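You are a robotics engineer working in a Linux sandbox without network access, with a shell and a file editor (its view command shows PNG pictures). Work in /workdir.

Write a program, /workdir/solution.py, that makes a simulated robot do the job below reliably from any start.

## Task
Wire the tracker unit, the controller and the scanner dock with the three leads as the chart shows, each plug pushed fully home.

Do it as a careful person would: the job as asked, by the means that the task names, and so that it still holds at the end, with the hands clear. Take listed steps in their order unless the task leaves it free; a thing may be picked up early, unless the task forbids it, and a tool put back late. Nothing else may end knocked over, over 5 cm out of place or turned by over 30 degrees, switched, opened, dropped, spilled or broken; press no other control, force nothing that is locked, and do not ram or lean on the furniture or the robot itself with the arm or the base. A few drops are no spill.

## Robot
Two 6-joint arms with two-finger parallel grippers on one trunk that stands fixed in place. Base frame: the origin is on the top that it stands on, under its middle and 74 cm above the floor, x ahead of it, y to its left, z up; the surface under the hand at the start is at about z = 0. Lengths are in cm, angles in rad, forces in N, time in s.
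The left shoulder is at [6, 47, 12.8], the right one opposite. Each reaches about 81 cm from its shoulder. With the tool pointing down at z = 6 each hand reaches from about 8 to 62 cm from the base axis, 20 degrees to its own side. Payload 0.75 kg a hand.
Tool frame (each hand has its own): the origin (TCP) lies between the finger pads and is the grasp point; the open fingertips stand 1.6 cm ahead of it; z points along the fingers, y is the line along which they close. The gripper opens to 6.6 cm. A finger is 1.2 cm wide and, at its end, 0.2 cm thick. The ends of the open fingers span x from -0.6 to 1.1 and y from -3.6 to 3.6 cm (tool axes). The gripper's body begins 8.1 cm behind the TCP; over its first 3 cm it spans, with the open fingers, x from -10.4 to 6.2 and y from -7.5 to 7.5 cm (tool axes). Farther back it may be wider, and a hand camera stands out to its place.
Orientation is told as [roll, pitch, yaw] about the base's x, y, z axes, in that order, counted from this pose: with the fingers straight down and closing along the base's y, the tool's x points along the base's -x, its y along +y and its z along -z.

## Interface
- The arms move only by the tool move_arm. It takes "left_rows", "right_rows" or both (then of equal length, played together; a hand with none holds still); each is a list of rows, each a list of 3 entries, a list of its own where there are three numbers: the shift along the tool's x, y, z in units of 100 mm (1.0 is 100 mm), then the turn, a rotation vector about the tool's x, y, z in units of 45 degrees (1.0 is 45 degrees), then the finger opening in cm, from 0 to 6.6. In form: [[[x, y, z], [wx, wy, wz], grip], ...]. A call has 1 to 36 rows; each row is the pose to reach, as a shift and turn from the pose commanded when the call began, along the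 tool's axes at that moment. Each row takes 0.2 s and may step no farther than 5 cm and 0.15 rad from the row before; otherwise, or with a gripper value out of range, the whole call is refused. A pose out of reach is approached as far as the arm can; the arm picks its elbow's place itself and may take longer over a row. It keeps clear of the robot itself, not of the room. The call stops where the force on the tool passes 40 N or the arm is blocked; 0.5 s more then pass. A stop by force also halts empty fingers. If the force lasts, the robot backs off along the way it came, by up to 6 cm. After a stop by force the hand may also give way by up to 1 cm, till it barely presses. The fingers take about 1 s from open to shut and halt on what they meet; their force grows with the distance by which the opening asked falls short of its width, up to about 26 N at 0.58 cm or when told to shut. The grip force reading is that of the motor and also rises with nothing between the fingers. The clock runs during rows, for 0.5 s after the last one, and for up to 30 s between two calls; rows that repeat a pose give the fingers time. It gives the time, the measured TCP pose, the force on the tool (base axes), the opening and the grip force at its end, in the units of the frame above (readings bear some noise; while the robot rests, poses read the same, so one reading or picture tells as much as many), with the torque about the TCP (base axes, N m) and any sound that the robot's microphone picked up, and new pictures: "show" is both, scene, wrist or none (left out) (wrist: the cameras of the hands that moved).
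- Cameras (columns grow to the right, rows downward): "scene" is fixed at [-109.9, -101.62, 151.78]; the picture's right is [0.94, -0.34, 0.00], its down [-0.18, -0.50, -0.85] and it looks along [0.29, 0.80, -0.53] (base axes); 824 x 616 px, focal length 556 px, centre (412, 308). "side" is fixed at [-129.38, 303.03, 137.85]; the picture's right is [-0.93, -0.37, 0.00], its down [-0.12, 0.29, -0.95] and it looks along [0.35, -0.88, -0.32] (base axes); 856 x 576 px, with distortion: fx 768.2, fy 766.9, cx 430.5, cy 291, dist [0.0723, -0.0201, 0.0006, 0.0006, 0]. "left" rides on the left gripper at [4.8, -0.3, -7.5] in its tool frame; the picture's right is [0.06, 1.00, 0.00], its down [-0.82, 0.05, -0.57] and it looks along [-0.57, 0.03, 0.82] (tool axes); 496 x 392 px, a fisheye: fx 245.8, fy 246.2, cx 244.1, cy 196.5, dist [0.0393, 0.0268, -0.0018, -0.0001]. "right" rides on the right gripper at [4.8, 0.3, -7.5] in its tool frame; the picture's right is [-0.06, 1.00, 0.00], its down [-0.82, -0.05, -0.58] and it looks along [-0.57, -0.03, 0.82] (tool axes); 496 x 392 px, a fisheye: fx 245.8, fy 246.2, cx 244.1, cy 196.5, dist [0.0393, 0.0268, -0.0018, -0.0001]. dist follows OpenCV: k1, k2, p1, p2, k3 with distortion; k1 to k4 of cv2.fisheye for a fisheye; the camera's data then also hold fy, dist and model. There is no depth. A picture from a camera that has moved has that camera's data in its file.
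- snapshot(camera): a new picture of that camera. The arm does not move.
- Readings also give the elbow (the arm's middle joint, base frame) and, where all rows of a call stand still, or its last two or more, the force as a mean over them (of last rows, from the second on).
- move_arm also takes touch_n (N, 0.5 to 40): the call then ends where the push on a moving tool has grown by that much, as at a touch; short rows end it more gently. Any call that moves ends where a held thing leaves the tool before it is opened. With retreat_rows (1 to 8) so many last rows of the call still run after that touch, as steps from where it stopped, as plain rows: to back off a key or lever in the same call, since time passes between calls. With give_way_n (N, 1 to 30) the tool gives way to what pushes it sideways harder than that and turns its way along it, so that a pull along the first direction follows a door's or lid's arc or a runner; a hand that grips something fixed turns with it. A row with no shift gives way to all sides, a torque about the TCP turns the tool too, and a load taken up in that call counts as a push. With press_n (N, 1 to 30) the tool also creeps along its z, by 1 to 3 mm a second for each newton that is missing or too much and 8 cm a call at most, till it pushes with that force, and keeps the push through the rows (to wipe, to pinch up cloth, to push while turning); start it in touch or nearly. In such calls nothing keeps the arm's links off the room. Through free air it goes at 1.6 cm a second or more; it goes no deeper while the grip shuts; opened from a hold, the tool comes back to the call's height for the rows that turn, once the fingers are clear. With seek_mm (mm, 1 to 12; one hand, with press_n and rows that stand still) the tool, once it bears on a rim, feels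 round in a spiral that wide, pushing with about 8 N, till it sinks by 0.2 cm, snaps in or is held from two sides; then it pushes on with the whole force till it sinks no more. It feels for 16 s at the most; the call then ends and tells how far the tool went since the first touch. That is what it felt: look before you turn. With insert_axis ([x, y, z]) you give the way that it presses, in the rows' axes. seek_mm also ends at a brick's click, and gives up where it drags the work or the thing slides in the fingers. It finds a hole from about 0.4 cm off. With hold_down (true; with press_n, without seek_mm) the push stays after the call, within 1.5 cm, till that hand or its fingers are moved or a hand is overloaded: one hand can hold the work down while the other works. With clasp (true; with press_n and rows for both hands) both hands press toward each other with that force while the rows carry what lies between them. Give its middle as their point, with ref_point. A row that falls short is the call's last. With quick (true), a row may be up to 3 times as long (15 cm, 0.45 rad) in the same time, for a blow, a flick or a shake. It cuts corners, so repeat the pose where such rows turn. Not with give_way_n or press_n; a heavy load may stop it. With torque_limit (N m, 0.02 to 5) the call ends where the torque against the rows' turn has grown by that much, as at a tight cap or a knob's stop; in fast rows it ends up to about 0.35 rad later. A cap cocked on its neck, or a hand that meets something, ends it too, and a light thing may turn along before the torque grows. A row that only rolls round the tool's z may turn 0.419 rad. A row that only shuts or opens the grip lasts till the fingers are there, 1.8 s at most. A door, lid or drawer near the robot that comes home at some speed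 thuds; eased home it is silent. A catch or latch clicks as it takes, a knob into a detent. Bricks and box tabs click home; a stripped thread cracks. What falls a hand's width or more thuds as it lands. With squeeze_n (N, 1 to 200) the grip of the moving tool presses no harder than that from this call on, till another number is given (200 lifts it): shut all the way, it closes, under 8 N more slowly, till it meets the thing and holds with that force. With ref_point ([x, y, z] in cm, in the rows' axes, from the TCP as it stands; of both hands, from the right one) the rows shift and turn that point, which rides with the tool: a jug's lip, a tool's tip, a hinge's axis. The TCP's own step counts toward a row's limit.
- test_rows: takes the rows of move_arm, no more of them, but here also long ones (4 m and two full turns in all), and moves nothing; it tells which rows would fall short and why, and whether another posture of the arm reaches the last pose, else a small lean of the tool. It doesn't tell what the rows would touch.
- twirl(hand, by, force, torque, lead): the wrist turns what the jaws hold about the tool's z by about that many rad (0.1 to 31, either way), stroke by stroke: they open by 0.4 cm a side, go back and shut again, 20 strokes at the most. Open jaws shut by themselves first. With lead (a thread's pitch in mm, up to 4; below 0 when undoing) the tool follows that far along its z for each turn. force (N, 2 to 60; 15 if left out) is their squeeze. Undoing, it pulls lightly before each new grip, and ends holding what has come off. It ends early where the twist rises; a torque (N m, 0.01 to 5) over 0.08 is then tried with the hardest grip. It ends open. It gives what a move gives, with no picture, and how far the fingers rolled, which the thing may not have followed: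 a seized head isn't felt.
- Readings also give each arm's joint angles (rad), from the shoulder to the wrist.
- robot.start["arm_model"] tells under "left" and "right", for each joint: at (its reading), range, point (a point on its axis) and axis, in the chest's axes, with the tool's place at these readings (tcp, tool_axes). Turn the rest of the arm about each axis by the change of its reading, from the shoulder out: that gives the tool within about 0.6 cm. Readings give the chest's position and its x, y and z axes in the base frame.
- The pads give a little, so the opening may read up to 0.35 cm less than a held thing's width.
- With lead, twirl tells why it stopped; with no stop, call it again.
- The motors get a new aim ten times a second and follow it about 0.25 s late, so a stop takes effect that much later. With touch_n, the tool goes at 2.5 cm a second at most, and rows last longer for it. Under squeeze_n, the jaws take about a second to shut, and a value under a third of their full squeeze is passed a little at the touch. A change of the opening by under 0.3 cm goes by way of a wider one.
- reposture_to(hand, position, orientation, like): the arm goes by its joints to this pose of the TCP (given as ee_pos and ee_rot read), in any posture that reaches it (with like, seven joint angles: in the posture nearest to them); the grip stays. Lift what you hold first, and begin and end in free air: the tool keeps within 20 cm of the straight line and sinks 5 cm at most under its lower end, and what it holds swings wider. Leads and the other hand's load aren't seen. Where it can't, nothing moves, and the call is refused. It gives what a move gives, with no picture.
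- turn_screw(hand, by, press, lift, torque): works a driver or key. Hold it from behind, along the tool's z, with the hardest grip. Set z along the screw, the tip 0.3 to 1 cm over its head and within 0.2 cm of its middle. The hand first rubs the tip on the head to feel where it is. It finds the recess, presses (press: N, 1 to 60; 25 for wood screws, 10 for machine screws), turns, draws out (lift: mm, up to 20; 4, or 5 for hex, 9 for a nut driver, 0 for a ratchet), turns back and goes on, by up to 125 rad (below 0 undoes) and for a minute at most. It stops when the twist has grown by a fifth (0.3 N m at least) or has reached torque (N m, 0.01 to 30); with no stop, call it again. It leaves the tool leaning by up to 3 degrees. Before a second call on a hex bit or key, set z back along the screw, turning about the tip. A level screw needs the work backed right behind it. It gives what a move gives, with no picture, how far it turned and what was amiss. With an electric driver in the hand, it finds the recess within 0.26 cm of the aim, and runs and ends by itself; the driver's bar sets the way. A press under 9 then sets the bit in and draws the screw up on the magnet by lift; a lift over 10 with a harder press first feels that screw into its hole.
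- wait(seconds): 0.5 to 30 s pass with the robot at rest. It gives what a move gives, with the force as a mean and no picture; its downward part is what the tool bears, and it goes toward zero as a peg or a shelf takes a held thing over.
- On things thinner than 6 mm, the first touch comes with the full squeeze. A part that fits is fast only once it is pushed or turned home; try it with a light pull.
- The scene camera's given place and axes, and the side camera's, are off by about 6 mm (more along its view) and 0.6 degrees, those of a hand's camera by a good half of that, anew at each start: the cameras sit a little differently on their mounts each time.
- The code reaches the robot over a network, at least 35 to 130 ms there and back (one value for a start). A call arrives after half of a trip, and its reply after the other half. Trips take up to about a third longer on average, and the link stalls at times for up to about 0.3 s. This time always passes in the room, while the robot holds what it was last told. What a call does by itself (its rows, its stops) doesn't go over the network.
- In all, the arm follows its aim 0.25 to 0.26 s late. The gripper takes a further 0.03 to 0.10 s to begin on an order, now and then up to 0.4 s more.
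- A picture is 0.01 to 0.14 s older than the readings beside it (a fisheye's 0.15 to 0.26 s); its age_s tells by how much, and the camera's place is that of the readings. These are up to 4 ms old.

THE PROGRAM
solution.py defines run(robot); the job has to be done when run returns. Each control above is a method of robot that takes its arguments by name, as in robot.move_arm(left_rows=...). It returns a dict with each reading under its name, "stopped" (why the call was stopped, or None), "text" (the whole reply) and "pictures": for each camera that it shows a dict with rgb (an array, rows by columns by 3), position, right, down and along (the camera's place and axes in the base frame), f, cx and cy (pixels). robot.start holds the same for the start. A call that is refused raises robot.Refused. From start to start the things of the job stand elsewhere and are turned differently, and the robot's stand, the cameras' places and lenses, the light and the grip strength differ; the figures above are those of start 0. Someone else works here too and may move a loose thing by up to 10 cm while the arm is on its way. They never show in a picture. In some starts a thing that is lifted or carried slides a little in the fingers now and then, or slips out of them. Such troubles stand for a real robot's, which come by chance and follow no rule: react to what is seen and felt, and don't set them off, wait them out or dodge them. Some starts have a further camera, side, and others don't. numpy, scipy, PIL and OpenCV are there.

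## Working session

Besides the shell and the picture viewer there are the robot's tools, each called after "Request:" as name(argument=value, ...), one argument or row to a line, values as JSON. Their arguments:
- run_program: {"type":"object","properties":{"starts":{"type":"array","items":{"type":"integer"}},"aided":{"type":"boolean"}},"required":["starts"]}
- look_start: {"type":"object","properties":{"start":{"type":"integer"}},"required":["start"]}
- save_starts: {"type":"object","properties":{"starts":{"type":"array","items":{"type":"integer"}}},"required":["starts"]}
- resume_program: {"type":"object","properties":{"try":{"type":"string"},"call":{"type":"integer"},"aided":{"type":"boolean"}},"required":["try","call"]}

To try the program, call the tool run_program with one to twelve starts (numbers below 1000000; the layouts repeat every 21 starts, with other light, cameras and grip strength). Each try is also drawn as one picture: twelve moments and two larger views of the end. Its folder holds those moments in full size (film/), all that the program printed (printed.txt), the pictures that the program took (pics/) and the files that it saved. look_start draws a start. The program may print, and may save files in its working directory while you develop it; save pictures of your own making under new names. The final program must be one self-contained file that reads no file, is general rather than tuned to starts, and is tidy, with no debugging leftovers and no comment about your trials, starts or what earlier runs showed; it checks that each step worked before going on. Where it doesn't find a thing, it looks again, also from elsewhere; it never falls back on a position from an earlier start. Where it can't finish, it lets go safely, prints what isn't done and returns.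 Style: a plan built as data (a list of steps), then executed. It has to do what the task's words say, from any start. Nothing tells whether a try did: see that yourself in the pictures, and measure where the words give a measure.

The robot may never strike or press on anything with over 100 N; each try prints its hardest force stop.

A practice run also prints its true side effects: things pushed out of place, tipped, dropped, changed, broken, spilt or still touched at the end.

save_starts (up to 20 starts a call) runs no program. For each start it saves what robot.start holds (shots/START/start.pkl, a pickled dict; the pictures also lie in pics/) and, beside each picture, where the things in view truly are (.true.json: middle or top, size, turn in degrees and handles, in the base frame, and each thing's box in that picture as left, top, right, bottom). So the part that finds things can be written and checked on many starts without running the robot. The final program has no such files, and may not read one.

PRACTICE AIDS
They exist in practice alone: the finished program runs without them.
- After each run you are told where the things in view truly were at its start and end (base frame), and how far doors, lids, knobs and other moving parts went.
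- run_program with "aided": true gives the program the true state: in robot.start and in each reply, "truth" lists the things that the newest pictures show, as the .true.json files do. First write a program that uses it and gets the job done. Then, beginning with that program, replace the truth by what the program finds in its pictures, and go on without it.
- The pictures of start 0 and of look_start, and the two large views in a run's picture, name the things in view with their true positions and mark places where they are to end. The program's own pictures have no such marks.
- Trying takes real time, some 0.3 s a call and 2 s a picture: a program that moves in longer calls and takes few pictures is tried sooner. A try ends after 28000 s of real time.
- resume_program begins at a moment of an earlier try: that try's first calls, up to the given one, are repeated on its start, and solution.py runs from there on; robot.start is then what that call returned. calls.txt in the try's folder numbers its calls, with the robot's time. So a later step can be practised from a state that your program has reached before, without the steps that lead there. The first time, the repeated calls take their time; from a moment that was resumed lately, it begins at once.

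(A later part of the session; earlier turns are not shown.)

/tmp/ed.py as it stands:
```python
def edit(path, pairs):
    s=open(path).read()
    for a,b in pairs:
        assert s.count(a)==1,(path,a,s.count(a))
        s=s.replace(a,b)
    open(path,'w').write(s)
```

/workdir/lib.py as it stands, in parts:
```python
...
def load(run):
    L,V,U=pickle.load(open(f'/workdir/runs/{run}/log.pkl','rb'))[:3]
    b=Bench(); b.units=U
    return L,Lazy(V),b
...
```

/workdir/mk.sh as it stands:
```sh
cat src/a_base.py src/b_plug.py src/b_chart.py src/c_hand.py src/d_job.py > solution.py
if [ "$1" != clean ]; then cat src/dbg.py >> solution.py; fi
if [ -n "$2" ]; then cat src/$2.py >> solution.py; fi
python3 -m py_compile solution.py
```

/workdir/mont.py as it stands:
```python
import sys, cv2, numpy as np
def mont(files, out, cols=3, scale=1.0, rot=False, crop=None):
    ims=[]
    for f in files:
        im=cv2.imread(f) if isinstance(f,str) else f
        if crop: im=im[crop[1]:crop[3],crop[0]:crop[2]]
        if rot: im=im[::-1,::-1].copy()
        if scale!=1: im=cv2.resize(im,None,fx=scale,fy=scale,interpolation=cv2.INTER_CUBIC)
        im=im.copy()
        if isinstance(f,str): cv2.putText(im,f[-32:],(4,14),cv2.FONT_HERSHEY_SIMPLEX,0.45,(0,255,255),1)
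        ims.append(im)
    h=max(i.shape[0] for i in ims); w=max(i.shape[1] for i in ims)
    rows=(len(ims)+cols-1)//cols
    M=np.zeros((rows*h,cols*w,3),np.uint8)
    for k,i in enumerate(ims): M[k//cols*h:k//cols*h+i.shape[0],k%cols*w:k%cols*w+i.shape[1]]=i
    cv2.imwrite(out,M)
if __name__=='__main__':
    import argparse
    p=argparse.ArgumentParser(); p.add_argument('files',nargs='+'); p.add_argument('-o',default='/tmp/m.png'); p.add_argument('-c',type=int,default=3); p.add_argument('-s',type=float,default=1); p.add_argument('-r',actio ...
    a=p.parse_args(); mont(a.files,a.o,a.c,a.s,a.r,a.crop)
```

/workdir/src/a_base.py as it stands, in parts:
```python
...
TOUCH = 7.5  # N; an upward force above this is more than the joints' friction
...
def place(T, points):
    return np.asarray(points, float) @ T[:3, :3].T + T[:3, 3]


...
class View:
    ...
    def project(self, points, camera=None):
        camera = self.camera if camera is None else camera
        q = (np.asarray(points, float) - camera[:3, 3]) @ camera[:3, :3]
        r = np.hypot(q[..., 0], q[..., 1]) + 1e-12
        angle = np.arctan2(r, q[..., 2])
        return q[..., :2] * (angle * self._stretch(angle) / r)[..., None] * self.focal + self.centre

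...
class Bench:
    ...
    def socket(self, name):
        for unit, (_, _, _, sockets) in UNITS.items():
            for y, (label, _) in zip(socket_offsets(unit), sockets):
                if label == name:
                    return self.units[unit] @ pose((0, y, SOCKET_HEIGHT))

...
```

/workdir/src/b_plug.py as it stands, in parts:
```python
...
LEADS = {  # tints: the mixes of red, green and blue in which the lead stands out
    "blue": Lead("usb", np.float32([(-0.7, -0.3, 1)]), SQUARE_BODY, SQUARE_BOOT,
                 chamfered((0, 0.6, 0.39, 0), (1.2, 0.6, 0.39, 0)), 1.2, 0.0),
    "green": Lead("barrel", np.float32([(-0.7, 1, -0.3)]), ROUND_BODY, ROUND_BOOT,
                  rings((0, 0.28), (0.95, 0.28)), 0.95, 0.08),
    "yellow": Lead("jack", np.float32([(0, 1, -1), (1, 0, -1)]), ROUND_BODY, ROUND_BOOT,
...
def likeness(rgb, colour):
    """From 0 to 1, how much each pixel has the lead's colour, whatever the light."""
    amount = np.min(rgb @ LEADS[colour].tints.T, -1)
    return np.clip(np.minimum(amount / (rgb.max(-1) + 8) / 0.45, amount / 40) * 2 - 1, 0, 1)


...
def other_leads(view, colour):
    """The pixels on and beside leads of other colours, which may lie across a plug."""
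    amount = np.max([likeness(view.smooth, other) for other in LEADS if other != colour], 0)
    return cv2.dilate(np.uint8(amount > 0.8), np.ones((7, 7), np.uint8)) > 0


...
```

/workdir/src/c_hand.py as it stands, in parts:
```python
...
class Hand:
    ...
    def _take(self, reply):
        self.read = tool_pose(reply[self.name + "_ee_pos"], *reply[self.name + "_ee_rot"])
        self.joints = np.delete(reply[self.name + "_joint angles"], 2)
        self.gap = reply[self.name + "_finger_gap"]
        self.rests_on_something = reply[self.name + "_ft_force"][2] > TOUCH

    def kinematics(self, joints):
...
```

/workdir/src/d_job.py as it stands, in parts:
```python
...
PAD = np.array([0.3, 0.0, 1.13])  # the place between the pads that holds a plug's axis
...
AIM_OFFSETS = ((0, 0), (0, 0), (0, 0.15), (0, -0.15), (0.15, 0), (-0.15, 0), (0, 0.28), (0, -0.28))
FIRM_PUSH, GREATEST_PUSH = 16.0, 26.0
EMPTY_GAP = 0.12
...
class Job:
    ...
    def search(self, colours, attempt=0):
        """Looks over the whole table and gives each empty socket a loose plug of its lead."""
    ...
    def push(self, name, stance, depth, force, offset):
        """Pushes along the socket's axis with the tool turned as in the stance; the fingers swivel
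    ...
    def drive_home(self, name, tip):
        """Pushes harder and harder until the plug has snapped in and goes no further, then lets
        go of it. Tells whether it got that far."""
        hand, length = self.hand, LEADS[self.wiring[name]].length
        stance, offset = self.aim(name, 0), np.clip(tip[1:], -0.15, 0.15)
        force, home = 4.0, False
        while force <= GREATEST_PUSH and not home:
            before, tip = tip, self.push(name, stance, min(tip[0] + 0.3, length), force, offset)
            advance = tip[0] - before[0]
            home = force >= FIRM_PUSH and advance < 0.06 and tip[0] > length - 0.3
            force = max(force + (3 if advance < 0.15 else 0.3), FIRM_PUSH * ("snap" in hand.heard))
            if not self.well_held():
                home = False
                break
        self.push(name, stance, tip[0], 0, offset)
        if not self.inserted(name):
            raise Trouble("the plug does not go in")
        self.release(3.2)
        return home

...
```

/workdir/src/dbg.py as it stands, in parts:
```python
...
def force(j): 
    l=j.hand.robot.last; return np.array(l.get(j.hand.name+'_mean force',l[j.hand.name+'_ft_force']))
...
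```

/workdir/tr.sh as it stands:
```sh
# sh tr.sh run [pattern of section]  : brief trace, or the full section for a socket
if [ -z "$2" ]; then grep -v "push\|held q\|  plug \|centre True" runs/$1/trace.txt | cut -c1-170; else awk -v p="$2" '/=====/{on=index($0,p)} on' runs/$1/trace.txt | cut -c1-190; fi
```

```bash
cd /workdir; cat > /tmp/st.py <<'E'
import glob,re,sys,numpy as np,collections
np.set_printoptions(precision=2,suppress=True,linewidth=200)
P=collections.defaultdict(list); C=collections.defaultdict(list)
for f in sorted(sum([glob.glob(f'runs/{r}_*/trace.txt') for r in sys.argv[1:]],[])):
    run=f.split('/')[1]
    if run=='028_start60': continue
    name=None;mode=None;rows=[];push=None
    for l in open(f):
        m=re.search(r'===== (\w+) (\w+)',l)
        if m: mode,name=m[1],m[2]; rows=[]; first=True
        m=re.search(r' push \[\s*(\S+)\s+([-\d.]+)',l)
        if m: push=(float(m[1]),float(m[2]))
        m=re.search(r'pad \[([^\]]*)\].*tip \[([^\]]*)\] \[([^\]]*)\] F \[([^\]]*)\]',l)
        if m and push:
            a=[np.array(x.split(),float) for x in m.groups()]; rows.append((push[1],-a[3][0],a[1][0],a[2][0],a[0][0])); push=None
        m=re.search(r'short (\S+) q',l)
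        if m and m[1]!='None':
            if mode=='connect' and len(rows)>2: P[name].append((*rows[-2],rows[-2][2]-rows[-3][2],float(m[1]))); rows=[]
            if mode=='check' and first: C[name].append(float(m[1])); first=False
for n in P:
    a=np.array(P[n]); print(n,len(a),'cmd felt tip pitch pad adv short'); 
    for q in (0,10,50,90,100): print('   ',q,np.percentile(a,q,axis=0))
    print('    check',np.percentile(C[n],[0,10,50,75,90,95,100]),'>0.1:',np.sum(np.array(C[n])>0.1))
E
python3 /tmp/st.py 025 027 028 033
```

```text
CAMERA 47 cmd felt tip pitch pad adv short
    0 [16.   17.71  1.19 -1.88 -1.77 -0.01 -0.03]
    10 [16.   18.46  1.2   0.13 -1.74  0.   -0.03]
    50 [16.   19.15  1.21  0.76 -1.65  0.01 -0.01]
    90 [16.12 20.44  1.22  1.71 -1.54  0.01  0.01]
    100 [19.   24.51  1.24  2.48 -1.26  0.06  0.02]
    check [-0.06 -0.04  0.    0.02  0.03  0.04  0.44] >0.1: 1
SENSOR 47 cmd felt tip pitch pad adv short
    0 [16.   16.57  0.81 -1.71 -1.78 -0.03 -0.02]
    10 [16.   18.13  0.84 -0.2  -1.67 -0.01  0.01]
    50 [16.   19.76  0.88  0.54 -1.58  0.01  0.03]
    90 [19.   21.35  0.91  2.57 -1.45  0.03  0.08]
    100 [19.   23.92  1.01  4.11 -0.74  0.06  0.12]
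    check [0.01 0.03 0.05 0.08 0.09 0.11 0.13] >0.1: 3
POWER 48 cmd felt tip pitch pad adv short
    0 [16.   12.97  0.75 -2.9  -1.99 -0.07 -0.04]
    10 [16.   15.41  0.82 -1.56 -1.7  -0.02  0.03]
    50 [16.   17.48  0.87  0.02 -1.6   0.01  0.05]
    90 [19.   20.68  1.03  1.21 -1.34  0.03  0.11]
    100 [19.   21.87  1.09  3.37 -1.16  0.06  0.14]
    check [0.04 0.06 0.09 0.12 0.13 0.14 0.17] >0.1: 17
SYNC 52 cmd felt tip pitch pad adv short
    0 [14.2   8.37  2.19 -0.33 -2.34 -0.11 -0.02]
    10 [16.   10.63  2.91  0.18 -1.7  -0.04  0.  ]
    50 [16.   15.21  2.96  1.09 -1.49  0.01  0.04]
    90 [23.89 18.1   3.05  2.02 -1.25  0.06  0.11]
    100 [25.   20.72  3.1   2.52 -1.09  0.36  0.76]
    check [0.03 0.04 0.09 0.12 0.13 0.15 0.2 ] >0.1: 17
DATA 47 cmd felt tip pitch pad adv short
    0 [16.    6.72  1.14 -3.53 -2.43 -0.03 -0.09]
    10 [16.   11.89  1.21 -1.71 -2.15 -0.01 -0.06]
    50 [16.6  14.97  1.27 -0.34 -1.67  0.01 -0.02]
    90 [19.   18.53  1.35  0.54 -1.51  0.05  0.02]
    100 [22.   19.73  1.39  1.31 -1.35  0.06  0.09]
    check [-0.05 -0.01  0.03  0.05  0.07  0.08  0.13] >0.1: 1
TRIGGER 50 cmd felt tip pitch pad adv short
    0 [14.2  11.42  2.81 -0.35 -2.33 -0.06 -0.03]
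    10 [16.   13.61  2.9   0.08 -1.66 -0.02  0.01]
    50 [16.   15.57  2.96  0.77 -1.53  0.    0.04]
    90 [19.   18.99  3.02  1.73 -1.33  0.03  0.09]
    100 [24.7  22.75  3.09  2.58 -1.09  0.46  0.25]
    check [-0.02  0.03  0.07  0.09  0.11  0.12  0.14] >0.1: 6
```

```bash
cd /workdir; cat > /tmp/e1.py <<'E'
from ed import edit
edit('src/c_hand.py',[
('''        self.rests_on_something = reply[self.name + "_ft_force"][2] > TOUCH
''','''        self.force = np.array(reply[self.name + "_ft_force"], float)
        self.rests_on_something = self.force[2] > TOUCH
''')])
edit('src/d_job.py',[
('FIRM_PUSH, GREATEST_PUSH = 16.0, 26.0','FIRM_PUSH, GREATEST_PUSH = 16.0, 28.5'),
('''            advance = tip[0] - before[0]
            home = force >= FIRM_PUSH and advance < 0.06 and tip[0] > length - 0.3
''','''            advance, felt = tip[0] - before[0], -hand.force @ self.bench.socket(name)[:3, 0]
            firm = min(force, felt) >= FIRM_PUSH or force > GREATEST_PUSH - 3
            home = firm and advance < 0.06 and tip[0] > length - 0.3
''')])
E
PYTHONPATH=/tmp python3 /tmp/e1.py; sh mk.sh; awk 'length>100' src/[a-d]_*.py
```

```text
(no output)
```

Request:
run_program(
  starts=[67,73,74,75,76,77,78,79,80,81,82,104],
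)

```text
start 67: the program ran to its end; ended at 759 s after 513 calls; force stops 0; side effects: none; picture: runs/035_start67/film.png
truly, at the start (base frame, cm): blue lead middle [8.9, 16.0, 0.3]; blue plug middle [18.4, 27.0, 0.8], turned -95.0 degrees; blue plug middle [16.3, 3.1, 0.8], turned -95.0 degrees; green lead middle [0.2, -5.3, 0.5]; green plug middle [5.4, 7.9, 0.8], turned -76.0 degrees; green plug middle [11.1, -14.4, 0.8], turned -75.0 degrees; yellow lead middle [6.3, 2.6, 0.3]; yellow plug middle [23.1, 39.0, 0.8], turned -92.0 degrees; yellow plug middle [20.6, -34.9, 0.8], turned -92.0 degrees; wiring chart middle [59.7, 14.9, 13.3], turned -87.0 degrees
truly, at the end (base frame, cm): blue lead middle [18.7, 20.7, 3.2]; blue plug middle [27.0, 32.5, 4.9], turned -90.0 degrees; blue plug middle [27.0, 8.5, 5.0], turned -90.0 degrees; green lead middle [17.5, -13.9, 3.2]; green plug middle [26.9, -5.5, 5.0], turned -90.0 degrees; green plug middle [26.9, -22.5, 5.0], turned -90.0 degrees; yellow lead middle [10.4, 4.9, 1.3]; yellow plug middle [27.9, 40.0, 5.0], turned -90.0 degrees; yellow plug middle [27.9, -30.0, 5.0], turned -90.0 degrees; lead carton middle [59.0, -37.0, 3.5], turned -96.0 degrees; wiring chart middle [59.7, 14.9, 13.3], turned -87.0 degrees
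all three leads are connected

start 73: the program ran to its end; ended at 587 s after 397 calls; force stops 0; side effects: none; picture: runs/035_start73/film.png
truly, at the start (base frame, cm): blue lead middle [3.2, 19.6, 0.4]; blue plug middle [10.8, 31.8, 0.8], turned -88.0 degrees; blue plug middle [12.9, 8.5, 0.8], turned -86.0 degrees; green lead middle [11.4, -9.6, 0.3]; green plug middle [22.8, -1.1, 0.8], turned -108.0 degrees; green plug middle [15.8, -23.1, 0.8], turned -108.0 degrees; yellow lead middle [7.6, -9.2, 0.3]; yellow plug middle [19.0, 29.3, 0.8], turned -85.0 degrees; yellow plug middle [27.1, -44.3, 0.8], turned -84.0 degrees; wiring chart middle [57.9, -2.4, 13.3], turned -82.0 degrees; lead carton middle [59.0, -37.0, 3.5], turned -96.0 degrees
truly, at the end (base frame, cm): blue lead middle [18.7, 20.5, 3.4]; blue plug middle [27.0, 32.5, 5.0], turned -90.0 degrees; blue plug middle [27.0, 8.5, 5.0], turned -90.0 degrees; green lead middle [17.5, -14.0, 3.3]; green plug middle [26.9, -5.5, 5.0], turned -90.0 degrees; green plug middle [26.9, -22.5, 5.0], turned -90.0 degrees; yellow lead middle [12.3, 1.5, 1.4]; yellow plug middle [27.9, 40.0, 5.0], turned -90.0 degrees; yellow plug middle [27.9, -30.0, 5.0], turned -90.0 degrees; lead carton middle [59.0, -37.0, 3.5], turned -96.0 degrees
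all three leads are connected

start 74: the program ran to its end; ended at 637 s after 414 calls; force stops 0; side effects: none; picture: runs/035_start74/film.png
truly, at the start (base frame, cm): blue lead middle [7.9, 20.5, 0.3]; blue plug middle [10.7, 35.0, 0.8], turned -65.0 degrees; blue plug middle [20.6, 13.1, 0.8], turned -65.0 degrees; green lead middle [6.9, -9.7, 0.5]; green plug middle [13.6, 2.3, 0.9], turned -88.0 degrees; green plug middle [16.9, -20.4, 0.9], turned -87.0 degrees; yellow lead middle [11.4, -3.8, 0.3]; yellow plug middle [22.8, 34.4, 0.8], turned -85.0 degrees; yellow plug middle [31.4, -39.1, 0.8], turned -84.0 degrees; wiring chart middle [58.2, -0.2, 13.3], turned -81.0 degrees; lead carton middle [59.0, -37.0, 3.5], turned -96.0 degrees
truly, at the end (base frame, cm): blue lead middle [19.0, 20.4, 2.6]; blue plug middle [27.0, 32.5, 4.9], turned -90.0 degrees; blue plug middle [27.0, 8.5, 5.0], turned -90.0 degrees; green lead middle [17.8, -14.0, 2.5]; green plug middle [26.9, -5.5, 5.0], turned -90.0 degrees; green plug middle [26.9, -22.5, 5.0], turned -90.0 degrees; yellow lead middle [13.2, 3.6, 1.3]; yellow plug middle [27.9, 40.0, 5.0], turned -90.0 degrees; yellow plug middle [27.9, -30.0, 5.0], turned -90.0 degrees; lead carton middle [59.0, -37.0, 3.5], turned -96.0 degrees
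all three leads are connected

start 75: the program ran to its end; ended at 822 s after 564 calls; force stops 0; side effects: none; picture: runs/035_start75/film.png
truly, at the start (base frame, cm): blue lead middle [9.3, 24.6, 0.3]; blue plug middle [22.6, 31.0, 0.8], turned -119.0 degrees; blue plug middle [11.0, 10.0, 0.8], turned -119.0 degrees; green lead middle [8.9, -8.6, 0.3]; green plug middle [18.4, 1.9, 0.8], turned -96.0 degrees; green plug middle [15.8, -21.0, 0.8], turned -96.0 degrees; yellow lead middle [0.5, 0.3, 0.3]; yellow plug middle [17.3, 36.7, 0.8], turned -92.0 degrees; yellow plug middle [14.8, -37.3, 0.8], turned -92.0 degrees; wiring chart middle [56.8, 4.7, 13.3], turned -89.0 degrees; lead carton middle [59.0, -37.0, 3.5], turned -96.0 degrees
truly, at the end (base frame, cm): blue lead middle [18.7, 20.5, 3.5]; blue plug middle [27.0, 32.5, 5.0], turned -90.0 degrees; blue plug middle [27.0, 8.5, 5.0], turned -90.0 degrees; green lead middle [17.5, -14.1, 3.4]; green plug middle [26.9, -5.5, 5.0], turned -90.0 degrees; green plug middle [26.9, -22.5, 5.0], turned -90.0 degrees; yellow lead middle [10.2, 4.8, 1.3]; yellow plug middle [27.9, 40.0, 5.0], turned -90.0 degrees; yellow plug middle [27.9, -30.0, 5.0], turned -90.0 degrees; lead carton middle [59.0, -37.0, 3.5], turned -96.0 degrees
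connect SENSOR: the plug is not seen in the fingers
connect SENSOR: the plug is not seen in the fingers
connect SENSOR: the plug is not seen in the fingers
connect SENSOR: the plug is not seen in the fingers
connect SENSOR: the plug is not seen in the fingers
not connected: SENSOR

start 76: the program ran to its end; ended at 657 s after 440 calls; force stops 0; side effects: none; picture: runs/035_start76/film.png
truly, at the start (base frame, cm): blue lead middle [11.2, 12.8, 0.3]; blue plug middle [23.3, 21.2, 0.8], turned -110.0 degrees; blue plug middle [15.2, -1.4, 0.8], turned -110.0 degrees; green lead middle [9.3, -17.9, 0.3]; green plug middle [21.8, -11.2, 0.8], turned -116.0 degrees; green plug middle [11.7, -31.9, 0.8], turned -116.0 degrees; yellow lead middle [4.2, -6.4, 0.3]; yellow plug middle [18.8, 31.0, 0.8], turned -89.0 degrees; yellow plug middle [20.7, -43.0, 0.8], turned -89.0 degrees; lead carton middle [59.0, -47.0, 3.5], turned -96.0 degrees
truly, at the end (base frame, cm): blue lead middle [18.7, 10.5, 3.4]; blue plug middle [27.0, 22.5, 5.0], turned -90.0 degrees; blue plug middle [27.0, -1.5, 5.0], turned -90.0 degrees; green lead middle [17.8, -23.5, 2.6]; green plug middle [26.9, -15.5, 5.0], turned -90.0 degrees; green plug middle [26.9, -32.5, 5.0], turned -90.0 degrees; yellow lead middle [10.1, -5.1, 1.5]; yellow plug middle [27.9, 30.0, 5.0], turned -90.0 degrees; yellow plug middle [27.9, -40.0, 5.0], turned -90.0 degrees; lead carton middle [59.0, -47.0, 3.5], turned -96.0 degrees
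all three leads are connected

start 77: the program ran to its end; ended at 759 s after 509 calls; force stops 0; side effects: none; picture: runs/035_start77/film.png
truly, at the start (base frame, cm): blue lead middle [9.5, 19.9, 0.3]; blue plug middle [19.9, 30.3, 0.8], turned -100.0 degrees; blue plug middle [15.9, 6.6, 0.8], turned -100.0 degrees; green lead middle [15.6, -10.3, 0.3]; green plug middle [23.4, 1.5, 0.8], turned -88.0 degrees; green plug middle [24.3, -21.5, 0.8], turned -88.0 degrees; yellow lead middle [2.6, 4.4, 0.3]; yellow plug middle [20.9, 40.1, 0.8], turned -94.0 degrees; yellow plug middle [15.3, -33.7, 0.8], turned -94.0 degrees; wiring chart middle [59.8, 0.9, 13.3], turned -90.0 degrees; lead carton middle [59.0, -37.0, 3.5], turned -96.0 degrees
truly, at the end (base frame, cm): blue lead middle [18.7, 20.5, 3.3]; blue plug middle [27.0, 32.5, 5.0], turned -90.0 degrees; blue plug middle [27.0, 8.5, 5.0], turned -90.0 degrees; green lead middle [17.5, -14.0, 3.2]; green plug middle [26.9, -5.5, 5.0], turned -91.0 degrees; green plug middle [26.9, -22.6, 5.0], turned -88.0 degrees; yellow lead middle [10.2, 5.7, 1.4]; yellow plug middle [27.9, 40.0, 5.0], turned -90.0 degrees; yellow plug middle [27.9, -30.0, 5.0], turned -90.0 degrees; lead carton middle [59.0, -37.0, 3.5], turned -96.0 degrees
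all three leads are connected

start 78: the program ran to its end; ended at 828 s after 620 calls; force stops 0; side effects: none; picture: runs/035_start78/film.png
truly, at the start (base frame, cm): blue lead middle [10.2, 21.0, 0.3]; blue plug middle [14.8, 35.0, 0.8], turned -73.0 degrees; blue plug middle [21.9, 12.0, 0.8], turned -73.0 degrees; green lead middle [7.9, -9.8, 0.3]; green plug middle [10.6, 4.1, 0.8], turned -66.0 degrees; green plug middle [20.3, -16.7, 0.8], turned -65.0 degrees; yellow lead middle [5.8, 14.1, 0.3]; yellow plug middle [20.8, 51.4, 0.8], turned -89.0 degrees; yellow plug middle [21.9, -22.6, 0.8], turned -89.0 degrees; wiring chart middle [56.8, 1.5, 13.3], turned -91.0 degrees; lead carton middle [59.0, -37.0, 3.5], turned -96.0 degrees
truly, at the end (base frame, cm): blue lead middle [18.7, 20.5, 3.3]; blue plug middle [27.0, 32.5, 5.0], turned -90.0 degrees; blue plug middle [27.0, 8.5, 5.0], turned -90.0 degrees; green lead middle [17.5, -13.9, 3.2]; green plug middle [26.8, -5.5, 5.0], turned -91.0 degrees; green plug middle [26.9, -22.5, 5.0], turned -90.0 degrees; yellow lead middle [10.6, 4.5, 1.2]; yellow plug middle [27.9, 40.0, 5.0], turned -89.0 degrees; yellow plug middle [27.9, -30.0, 5.0], turned -90.0 degrees; lead carton middle [59.0, -37.0, 3.5], turned -96.0 degrees
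all three leads are connected

start 79: the program ran to its end; ended at 689 s after 462 calls; force stops 0; side effects: none; picture: runs/035_start79/film.png
truly, at the start (base frame, cm): blue lead middle [10.4, 25.1, 0.3]; blue plug middle [23.3, 32.2, 0.8], turned -116.0 degrees; blue plug middle [12.9, 10.6, 0.8], turned -116.0 degrees; green lead middle [11.2, -5.7, 0.3]; green plug middle [19.5, 5.8, 0.8], turned -90.0 degrees; green plug middle [19.6, -17.3, 0.8], turned -90.0 degrees; yellow lead middle [7.3, 12.4, 0.3]; yellow plug middle [24.9, 48.5, 0.8], turned -93.0 degrees; yellow plug middle [20.7, -25.4, 0.8], turned -93.0 degrees; wiring chart middle [61.5, 0.5, 13.3], turned -90.0 degrees
truly, at the end (base frame, cm): blue lead middle [18.7, 20.5, 3.2]; blue plug middle [27.0, 32.5, 4.9], turned -90.0 degrees; blue plug middle [27.0, 8.5, 5.0], turned -90.0 degrees; green lead middle [17.5, -13.9, 3.3]; green plug middle [26.9, -5.5, 5.0], turned -91.0 degrees; green plug middle [26.9, -22.5, 5.0], turned -90.0 degrees; yellow lead middle [12.1, 4.8, 1.2]; yellow plug middle [27.9, 40.0, 5.0], turned -90.0 degrees; yellow plug middle [27.9, -30.0, 5.0], turned -90.0 degrees; lead carton middle [59.0, -37.0, 3.5], turned -96.0 degrees
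all three leads are connected

start 80: the program ran to its end; ended at 683 s after 481 calls; force stops 0; side effects: none; picture: runs/035_start80/film.png
truly, at the start (base frame, cm): blue lead middle [12.3, 12.6, 0.3]; blue plug middle [23.1, 22.6, 0.8], turned -102.0 degrees; blue plug middle [18.2, -0.9, 0.8], turned -102.0 degrees; green lead middle [7.5, -19.5, 0.3]; green plug middle [16.9, -8.9, 0.8], turned -96.0 degrees; green plug middle [14.5, -31.8, 0.8], turned -96.0 degrees; yellow lead middle [1.0, -1.8, 0.3]; yellow plug middle [13.8, 36.3, 0.8], turned -86.0 degrees; yellow plug middle [19.2, -37.5, 0.8], turned -86.0 degrees
truly, at the end (base frame, cm): blue lead middle [18.7, 10.5, 3.4]; blue plug middle [27.0, 22.5, 5.0], turned -90.0 degrees; blue plug middle [27.0, -1.5, 5.0], turned -90.0 degrees; green lead middle [17.5, -23.9, 3.2]; green plug middle [26.9, -15.5, 5.0], turned -90.0 degrees; green plug middle [26.9, -32.5, 5.0], turned -90.0 degrees; yellow lead middle [10.0, -4.4, 1.3]; yellow plug middle [27.9, 30.0, 5.0], turned -90.0 degrees; yellow plug middle [27.9, -40.0, 5.0], turned -90.0 degrees; lead carton middle [59.0, -47.0, 3.5], turned -96.0 degrees
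all three leads are connected

start 81: the program ran to its end; ended at 712 s after 474 calls; force stops 0; side effects: none; picture: runs/035_start81/film.png
truly, at the start (base frame, cm): blue lead middle [2.8, 5.0, 0.3]; blue plug middle [8.4, 19.1, 0.8], turned -74.0 degrees; blue plug middle [13.7, -4.4, 0.8], turned -73.0 degrees; green lead middle [6.4, -27.3, 0.3]; green plug middle [7.3, -12.8, 0.8], turned -54.0 degrees; green plug middle [19.3, -32.5, 0.8], turned -55.0 degrees; yellow lead middle [1.8, -11.8, 0.3]; yellow plug middle [14.7, 27.8, 0.8], turned -77.0 degrees; yellow plug middle [22.8, -45.8, 0.8], turned -86.0 degrees; lead carton middle [59.0, -47.0, 3.5], turned -96.0 degrees
truly, at the end (base frame, cm): blue lead middle [19.0, 10.5, 2.5]; blue plug middle [27.0, 22.5, 5.0], turned -90.0 degrees; blue plug middle [27.0, -1.5, 5.0], turned -90.0 degrees; green lead middle [17.6, -23.8, 2.9]; green plug middle [26.8, -15.5, 5.0], turned -91.0 degrees; green plug middle [26.9, -32.5, 5.0], turned -90.0 degrees; yellow lead middle [13.4, -6.0, 1.3]; yellow plug middle [27.9, 30.0, 5.0], turned -90.0 degrees; yellow plug middle [27.9, -40.0, 5.0], turned -91.0 degrees; lead carton middle [59.0, -47.0, 3.5], turned -96.0 degrees
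all three leads are connected

start 82: the program ran to its end; ended at 794 s after 555 calls; force stops 0; side effects: none; picture: runs/035_start82/film.png
truly, at the start (base frame, cm): blue lead middle [12.4, 8.3, 0.3]; blue plug middle [17.9, 22.0, 0.8], turned -76.0 degrees; blue plug middle [23.5, -1.3, 0.8], turned -76.0 degrees; green lead middle [5.5, -24.3, 0.3]; green plug middle [6.9, -10.1, 0.8], turned -60.0 degrees; green plug middle [18.5, -30.1, 0.8], turned -60.0 degrees; yellow lead middle [0.6, -7.0, 0.2]; yellow plug middle [9.7, 32.0, 0.8], turned -80.0 degrees; yellow plug middle [22.1, -40.9, 0.8], turned -80.0 degrees; lead carton middle [59.0, -47.0, 3.5], turned -96.0 degrees
truly, at the end (base frame, cm): blue lead middle [18.7, 10.5, 3.2]; blue plug middle [27.0, 22.5, 5.0], turned -90.0 degrees; blue plug middle [27.0, -1.5, 4.9], turned -90.0 degrees; green lead middle [17.6, -23.9, 2.8]; green plug middle [26.9, -15.5, 5.0], turned -90.0 degrees; green plug middle [26.9, -32.5, 5.0], turned -90.0 degrees; yellow lead middle [10.1, -5.0, 1.2]; yellow plug middle [27.9, 30.0, 5.0], turned -90.0 degrees; yellow plug middle [27.9, -40.0, 5.0], turned -90.0 degrees; lead carton middle [59.0, -47.0, 3.5], turned -96.0 degrees
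connect DATA: the plug has shifted in the fingers
all three leads are connected

start 104: the program ran to its end; ended at 647 s after 436 calls; force stops 0; side effects: none; picture: runs/035_start104/film.png
truly, at the start (base frame, cm): blue lead middle [6.2, 24.8, 0.3]; blue plug middle [19.3, 31.4, 0.8], turned -118.0 degrees; blue plug middle [8.1, 10.2, 0.8], turned -118.0 degrees; green lead middle [2.2, -6.5, 0.3]; green plug middle [12.3, 3.4, 0.8], turned -100.0 degrees; green plug middle [8.4, -19.3, 0.8], turned -100.0 degrees; yellow lead middle [15.5, 16.0, 0.5]; yellow plug middle [25.3, 51.9, 0.8], turned -95.0 degrees; yellow plug middle [18.9, -21.9, 0.8], turned -95.0 degrees; wiring chart middle [59.0, 9.5, 13.3], turned -96.0 degrees
truly, at the end (base frame, cm): blue lead middle [19.2, 20.8, 2.5]; blue plug middle [27.0, 32.6, 5.0], turned -92.0 degrees; blue plug middle [27.0, 8.5, 5.0], turned -90.0 degrees; green lead middle [17.5, -13.9, 3.2]; green plug middle [26.9, -5.5, 5.0], turned -90.0 degrees; green plug middle [26.9, -22.5, 5.0], turned -90.0 degrees; yellow lead middle [19.0, 6.7, 1.3]; yellow plug middle [27.9, 40.0, 5.0], turned -90.0 degrees; yellow plug middle [27.9, -30.0, 5.0], turned -90.0 degrees; lead carton middle [59.0, -37.0, 3.5], turned -96.0 degrees
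all three leads are connected
```

```bash
cd /workdir; sh tr.sh 035_start75 SENSOR | cut -c1-170 | head -90; python3 /tmp/st.py 035
```

```text
  30 ===== connect SENSOR () {} t=60
  32   plug [19.76  1.73  0.59  0.    2.42 -6.02] loc 111 tool [21.04  1.63 12.99 -2.36 11.03 -1.65]
  34  grasp (0.8,) right [ 18.07   1.91   1.83   0.   -14.77  -6.02] along -1.7 open 4.0 room 3.9 None
  36   plug [19.85  1.8   0.69  0.    2.55 -6.81] loc 66 tool [ 17.78   2.58   8.71   0.71 -15.47  -6.09]
  41   plug [19.93  1.83  0.67 -0.    2.52 -7.1 ] loc 65 tool [ 18.33   1.86   4.81  -0.36 -14.78  -6.3 ]
  50   centre True [19.93  1.8   0.61  0.   -2.1  -6.58] q 0.94 off [ 0.01 -0.1   0.03 -0.29  0.22 -0.55] F [ 1.06  3.07 -0.88]
  51   pinch 1.43 [ 18.1    2.1    1.68   0.33 -19.35  -6.14] [ 0.6   2.62 -0.3 ]
  53   held q 1.00 loc 53 pad [-1.71 -0.01 -0.05] rot [-0.04  0.23] tip [-7.43  7.08 -3.54] [-2.27 -5.52] F [ 0.19 -0.36 -2.94] 1.43
  56   held q 0.95 loc 144 pad [-1.66 -0.02  0.  ] rot [0.04 0.09] tip [-1.8   0.09  0.74] [1.38 0.13] F [0.67 1.3  1.69] 1.43
  58   held q 0.95 loc 142 pad [-1.66 -0.02  0.01] rot [0.29 0.13] tip [-1.36 -0.06 -0.01] [ 0.44 -0.21] F [-1.52 -4.24 -0.78] 1.43
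  60   held q 0.95 loc 126 pad [-1.66 -0.02  0.01] rot [0.7  0.06] tip [-0.64 -0.06 -0.11] [ 0.66 -0.05] F [ 0.27  0.94 -0.73] 1.43
  62   held q 0.96 loc 134 pad [-1.65 -0.02  0.01] rot [0.65 0.01] tip [-0.58 -0.09  0.03] [-0.05 -0.12] F [ 0.    0.74 -1.07] 1.43
  62  push [0.3 1.5] [[0.   0.08]]
  64   held q 0.90 loc 118 pad [-1.63 -0.02 -0.01] rot [ 1.09 -0.13] tip [0.04 0.01 0.09] [0.67 0.09] F [-1.83  1.66 -1.7 ] 1.43
  64  push [0.3 4.5] [[0.   0.08]]
  66   held q 0.93 loc 116 pad [-1.63 -0.02 -0.01] rot [ 1.27 -0.08] tip [0.14 0.02 0.11] [0.99 0.15] F [-5.31 -1.85 -5.57] 1.43
  66  push [0.3 8. ] [[0.   0.08]]
  68   held q 0.94 loc 114 pad [-1.63 -0.02 -0.  ] rot [ 1.59 -0.28] tip [0.33 0.01 0.09] [ 1.26 -0.66] F [-8.   -2.23 -5.09] 1.43
  68  push [0.63 4.  ] [[0.01 0.09]]
  70 ===== let_go SENSOR <run_path>.Trouble: the plug is not seen in the fingers
  81   laid [ 18.4   -5.59  13.74  -0.59 -18.24   0.82] [ 0.29 -0.1  -2.55]
 438 ===== connect SENSOR () {} t=633
 440   short None q 0.00 loc 166 [-8.   0.  -4.2  0.   0.   0. ]
 442   plug [ 20.24  -5.65   0.52   0.     1.6  -14.31] loc 63 tool [21.68 -5.86 13.63 -1.1  11.45  0.04]
 444  grasp (0.8,) right [ 18.58  -5.23   1.74   0.   -15.59 -14.31] along -1.7 open 4.0 room 5.0 None
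 446   plug [ 20.3   -5.64   0.66   0.     2.38 -14.81] loc 64 tool [ 18.57  -5.18   8.71   0.87 -15.68 -13.94]
 451   plug [ 20.28  -5.63   0.72   0.     2.83 -14.81] loc 52 tool [ 18.7   -5.13   4.86   0.02 -14.88 -14.56]
 460   centre True [ 20.34  -5.64   0.72   0.    -1.48 -14.68] q 0.98 off [ 0.04  0.08  0.11 -0.26 -0.46 -0.01] F [ 1.25  4.92 -1.62]
 461   pinch 1.43 [ 18.55  -5.36   1.77  -0.14 -18.33 -14.83] [ 0.92  2.33 -0.4 ]
 463   held q 0.99 loc 35 pad [-1.68 -0.01 -0.13] rot [-0.06 -0.48] tip [-7.21 -0.55 -3.1 ] [ -1.79 -15.78] F [-0.04 -0.62 -3.09] 1.43
 466   held q 0.99 loc 100 pad [-1.67 -0.01 -0.14] rot [-0.24 -0.54] tip [-2.11  0.06  0.47] [-0.1  -0.19] F [0.04 1.2  1.51] 1.43
 468   held q 0.99 loc 89 pad [-1.68 -0.01 -0.13] rot [ 0.05 -0.44] tip [-1.19  0.09 -0.04] [0.39 0.74] F [ 0.52  0.44 -0.03] 1.43
 470   held q 0.96 loc 90 pad [-1.67 -0.01 -0.12] rot [ 0.26 -0.43] tip [-0.55  0.11 -0.12] [ 0.13 -0.13] F [ 0.44  1.24 -0.37] 1.43
 472   held q 0.96 loc 94 pad [-1.67 -0.01 -0.12] rot [ 0.32 -0.46] tip [-0.51 -0.12 -0.14] [ 0.21 -0.2 ] F [ 0.25  1.34 -1.42] 1.43
 474   held q 0.99 loc 96 pad [-1.67 -0.01 -0.13] rot [ 0.28 -0.45] tip [-0.64 -0.12 -0.11] [0.09 0.12] F [-0.14 -0.05 -0.87] 1.43
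 476   held q 1.00 loc 98 pad [-1.67 -0.01 -0.13] rot [ 0.09 -0.43] tip [-0.66  0.09  0.34] [-0.21  0.15] F [ 0.1   0.87 -0.71] 1.43
 476  push [0.3 1.5] [[0.   0.08]]
 478   held q 0.90 loc 94 pad [-1.63 -0.01 -0.17] rot [-1.27  0.02] tip [ 0.06 -0.02  0.1 ] [-1.49  0.56] F [-2.79 -1.31 -2.41] 1.43
 478  push [0.3 4.5] [[0.   0.08]]
 480   held q 0.94 loc 95 pad [-1.64 -0.01 -0.14] rot [-0.65 -0.06] tip [ 0.15 -0.01  0.09] [-0.73  0.62] F [-5.56 -1.96 -3.15] 1.43
 480  push [0.3 8. ] [[0.   0.08]]
 482   held q 0.92 loc 93 pad [-1.65 -0.01 -0.12] rot [-0.   -0.23] tip [ 0.34 -0.02  0.04] [-0.01  0.09] F [-6.79  1.65 -3.55] 1.43
 482  push [0.64 4.  ] [[-0.02  0.04]]
 484   held q 0.94 loc 93 pad [-1.63 -0.01 -0.15] rot [ 0.22 -0.41] tip [ 0.33 -0.01  0.1 ] [0.37 0.04] F [-5.8  -3.35 -2.86] 1.43
 484  push [0.63 7.  ] [[-0.02  0.04]]
 486   held q 0.94 loc 92 pad [-1.62 -0.01 -0.15] rot [ 0.68 -0.49] tip [ 0.36 -0.02  0.1 ] [ 1.05 -0.43] F [-9.63 -1.92  0.37] 1.43
 486  push [ 0.66 10.  ] [[-0.02  0.04]]
 487    SOUND snap
 488   held q 0.85 loc 88 pad [-1.61 -0.01 -0.15] rot [ 1.01 -0.59] tip [ 0.81 -0.02  0.09] [ 1.03 -0.55] F [-9.64  1.03 -3.01] 1.43
 488  push [ 0.95 16.  ] [[-0.02  0.04]]
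 490   held q 0.75 loc 81 pad [-1.63 -0.01 -0.12] rot [ 1.16 -0.38] tip [ 0.83 -0.01  0.04] [ 1.47 -0.23] F [-20.17  -5.3   -1.29] 1.43
 490  push [0.83 0.  ] [[-0.02  0.04]]
 492 ===== let_go SENSOR <run_path>.Trouble: the plug is not seen in the fingers
 494 ===== connect SENSOR () {} t=716
 496   short 0.06 q 1.00 loc 171 [-0.08  0.01  0.02 -0.79  4.91 -0.5 ]
 497   short 0.07 q 0.98 loc 173 [-0.1   0.01  0.05 -0.73  4.95 -0.58]
 501   centre True [28.21 -5.45  5.07  0.    0.94 -0.06] q 1.00 off [-0.02 -0.03  0.16  0.44 -3.81  0.54] F [1.74 3.51 0.45]
 502   pinch 1.44 [ 26.5   -5.41   6.08  -0.41 -12.44  -0.48] [ 2.39  4.07 -0.2 ]
 503 ===== let_go SENSOR <run_path>.Trouble: the plug is not seen in the fingers
 505 ===== connect SENSOR () {} t=728
 507   short 0.08 q 1.00 loc 174 [-0.13  0.03  0.06 -0.72  4.63 -1.47]
 508   short 0.09 q 0.99 loc 173 [-0.14  0.03  0.07  0.    4.76 -1.4 ]
 516   centre True [28.21 -5.44  5.06  0.    0.18 -0.93] q 0.97 off [-0.04 -0.12 -0.02 -0.24  0.13  0.12] F [ 0.43  0.3  -2.45]
 517   pinch 1.45 [ 26.5   -5.4    6.33  -0.13 -17.14  -1.24] [ 0.66 -0.49 -1.11]
 518   held q 0.80 loc 98 pad [-1.57 -0.01  0.03] rot [ 0.38 -1.  ] tip [ 0.8  -0.01  0.11] [ 0.4 -2.4] F [ 0.66 -0.49 -1.11] 1.45
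 518  push [0.95 4.  ] [[-0.01  0.11]]
 520   held q 0.81 loc 83 pad [-1.59 -0.02  0.05] rot [ 0.31 -0.84] tip [ 0.81 -0.02  0.1 ] [0.13 0.43] F [-3.39  1.56 -0.12] 1.45
 520  push [0.95 7.  ] [[-0.01  0.11]]
 522   held q 0.81 loc 91 pad [-1.59 -0.01  0.05] rot [ 0.33 -0.75] tip [ 0.82 -0.01  0.1 ] [0.15 0.32] F [-8.46  1.44 -0.26] 1.45
 522  push [ 0.95 10.  ] [[-0.01  0.11]]
 524 ===== let_go SENSOR <run_path>.Trouble: the plug is not seen in the fingers
 526 ===== connect SENSOR () {} t=757
 528   short 0.08 q 1.00 loc 176 [-0.12  0.    0.06 -0.12  4.47 -0.47]
 529   short 0.08 q 1.00 loc 176 [-0.12  0.    0.06 -0.12  4.51 -0.44]
 531   centre True [28.21 -5.46  5.07  0.    0.59  0.13] q 1.00 off [-0.05 -0.04 -0.11  0.13 -3.97  0.65] F [-0.26  0.27  1.72]
 532   pinch 1.41 [ 26.51  -5.46   6.36  -0.2  -12.64  -0.48] [-1.21 -0.86  1.63]
 533 ===== let_go SENSOR <run_path>.Trouble: the plug is not seen in the fingers
 543 ===== check SENSOR
SENSOR 11 cmd felt tip pitch pad adv short
    0 [16.   16.99  0.85  0.   -1.82 -0.02  0.  ]
    10 [16.   18.2   0.87  0.04 -1.73 -0.01  0.01]
    50 [16.   19.11  0.88  0.9  -1.59  0.    0.02]
    90 [16.   19.87  0.9   2.33 -1.52  0.03  0.03]
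    100 [16.   20.18  0.9   2.84 -1.48  0.03  0.04]
    check [0.01 0.02 0.03 0.05 0.05 0.06 0.06] >0.1: 0
CAMERA 12 cmd felt tip pitch pad adv short
    0 [16.   17.05  1.17 -2.96 -1.77  0.   -0.02]
    10 [16.   18.38  1.2   0.49 -1.74  0.   -0.02]
    50 [16.   19.    1.21  0.89 -1.7   0.    0.  ]
    90 [18.7  22.31  1.22  1.36 -1.59  0.01  0.  ]
    100 [19.   23.81  1.23  2.1  -1.57  0.03  0.05]
    check [0.   0.   0.01 0.02 0.03 0.04 0.06] >0.1: 0
DATA 12 cmd felt tip pitch pad adv short
    0 [16.   17.17  1.15 -2.43 -2.5  -0.03 -0.03]
    10 [16.3  17.23  1.15 -2.19 -2.3  -0.02 -0.02]
    50 [19.   19.09  1.27 -0.2  -1.67  0.   -0.01]
    90 [22.57 20.19  1.35  0.47 -1.58  0.02  0.02]
    100 [25.   20.55  1.41  0.63 -1.54  0.03  0.04]
    check [0.01 0.01 0.04 0.07 0.09 0.09 0.09] >0.1: 0
SYNC 13 cmd felt tip pitch pad adv short
    0 [16.   15.45  2.89 -0.95 -1.93 -0.03  0.01]
    10 [16.   16.05  2.92 -0.26 -1.8  -0.03  0.01]
    50 [19.   17.79  2.96  0.8  -1.55 -0.01  0.02]
    90 [21.94 20.47  3.02  2.11 -1.24  0.02  0.05]
    100 [27.4  22.    3.13  2.86 -1.07  0.34  0.06]
    check [0.02 0.03 0.04 0.08 0.09 0.09 0.1 ] >0.1: 0
TRIGGER 12 cmd felt tip pitch pad adv short
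    0 [16.   16.22  2.9  -0.99 -2.43 -0.01  0.01]
    10 [16.   16.53  2.91  0.34 -1.71 -0.01  0.02]
    50 [19.   18.56  2.95  0.74 -1.54  0.    0.03]
    90 [21.7  20.13  3.    1.73 -1.41  0.01  0.04]
    100 [22.3  21.25  3.03  2.12 -1.25  0.03  0.05]
    check [0.02 0.02 0.04 0.06 0.06 0.07 0.09] >0.1: 0
POWER 13 cmd felt tip pitch pad adv short
    0 [16.   15.23  0.78 -5.68 -1.75 -0.02 -0.01]
    10 [16.   16.18  0.81 -4.37 -1.75 -0.01  0.02]
    50 [16.   18.61  0.86 -0.11 -1.64  0.02  0.05]
    90 [21.4  20.91  0.94  1.25 -1.52  0.04  0.1 ]
    100 [22.   22.02  1.05  1.85 -1.23  0.04  0.14]
    check [0.04 0.04 0.06 0.06 0.08 0.12 0.16] >0.1: 1
```

```bash
cd /workdir; cat /tmp/crop.py; cat > /tmp/x.py <<'E'
import sys; sys.path.insert(0,'/workdir')
from lib import *
L,V,b=load('035_start75')
rows=[]
for f in (lambda v:v.rgb[...,::-1], lambda v:np.dstack([255*likeness(v.smooth,'green')]*3), lambda v: np.dstack([np.clip(2*(v.smooth@LEADS['green'].tints[0]),0,255)]*3), lambda v: np.dstack([255*other_leads(v,'green')]*3)):
    row=[]
    for k in (60,68,70,490,492,503):
        v=V[k]; c=v.project(place(v.tool,PAD))
        row.append(cv2.resize(cv2.getRectSubPix(np.ascontiguousarray(f(v)).astype(np.uint8),(110,120),(float(c[0]),float(c[1]))),None,fx=3,fy=3,interpolation=cv2.INTER_CUBIC)[::-1,::-1])
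    rows.append(np.hstack(row))
cv2.imwrite('/tmp/a.png',np.vstack(rows))
E
python3 /tmp/x.py
```

```text
import sys; sys.path.insert(0,'/workdir')
from lib import *
run=sys.argv[1]; ks=[int(k) for k in sys.argv[2:]]
L,V,b=load(run); ims=[]
for k in ks:
    d=dict.__getitem__(V,k); im=cv2.imdecode(d['jpg'],1)[::-1,::-1,::-1].copy()
    im=cv2.resize(im[110:310,150:350],None,fx=2,fy=2,interpolation=cv2.INTER_CUBIC); cv2.putText(im,str(k),(4,16),0,0.55,(0,255,255),2); ims.append(im)
while len(ims)%4: ims.append(ims[0]*0)
cv2.imwrite('/tmp/a.png',np.vstack([np.hstack(ims[i:i+4]) for i in range(0,len(ims),4)]))
```

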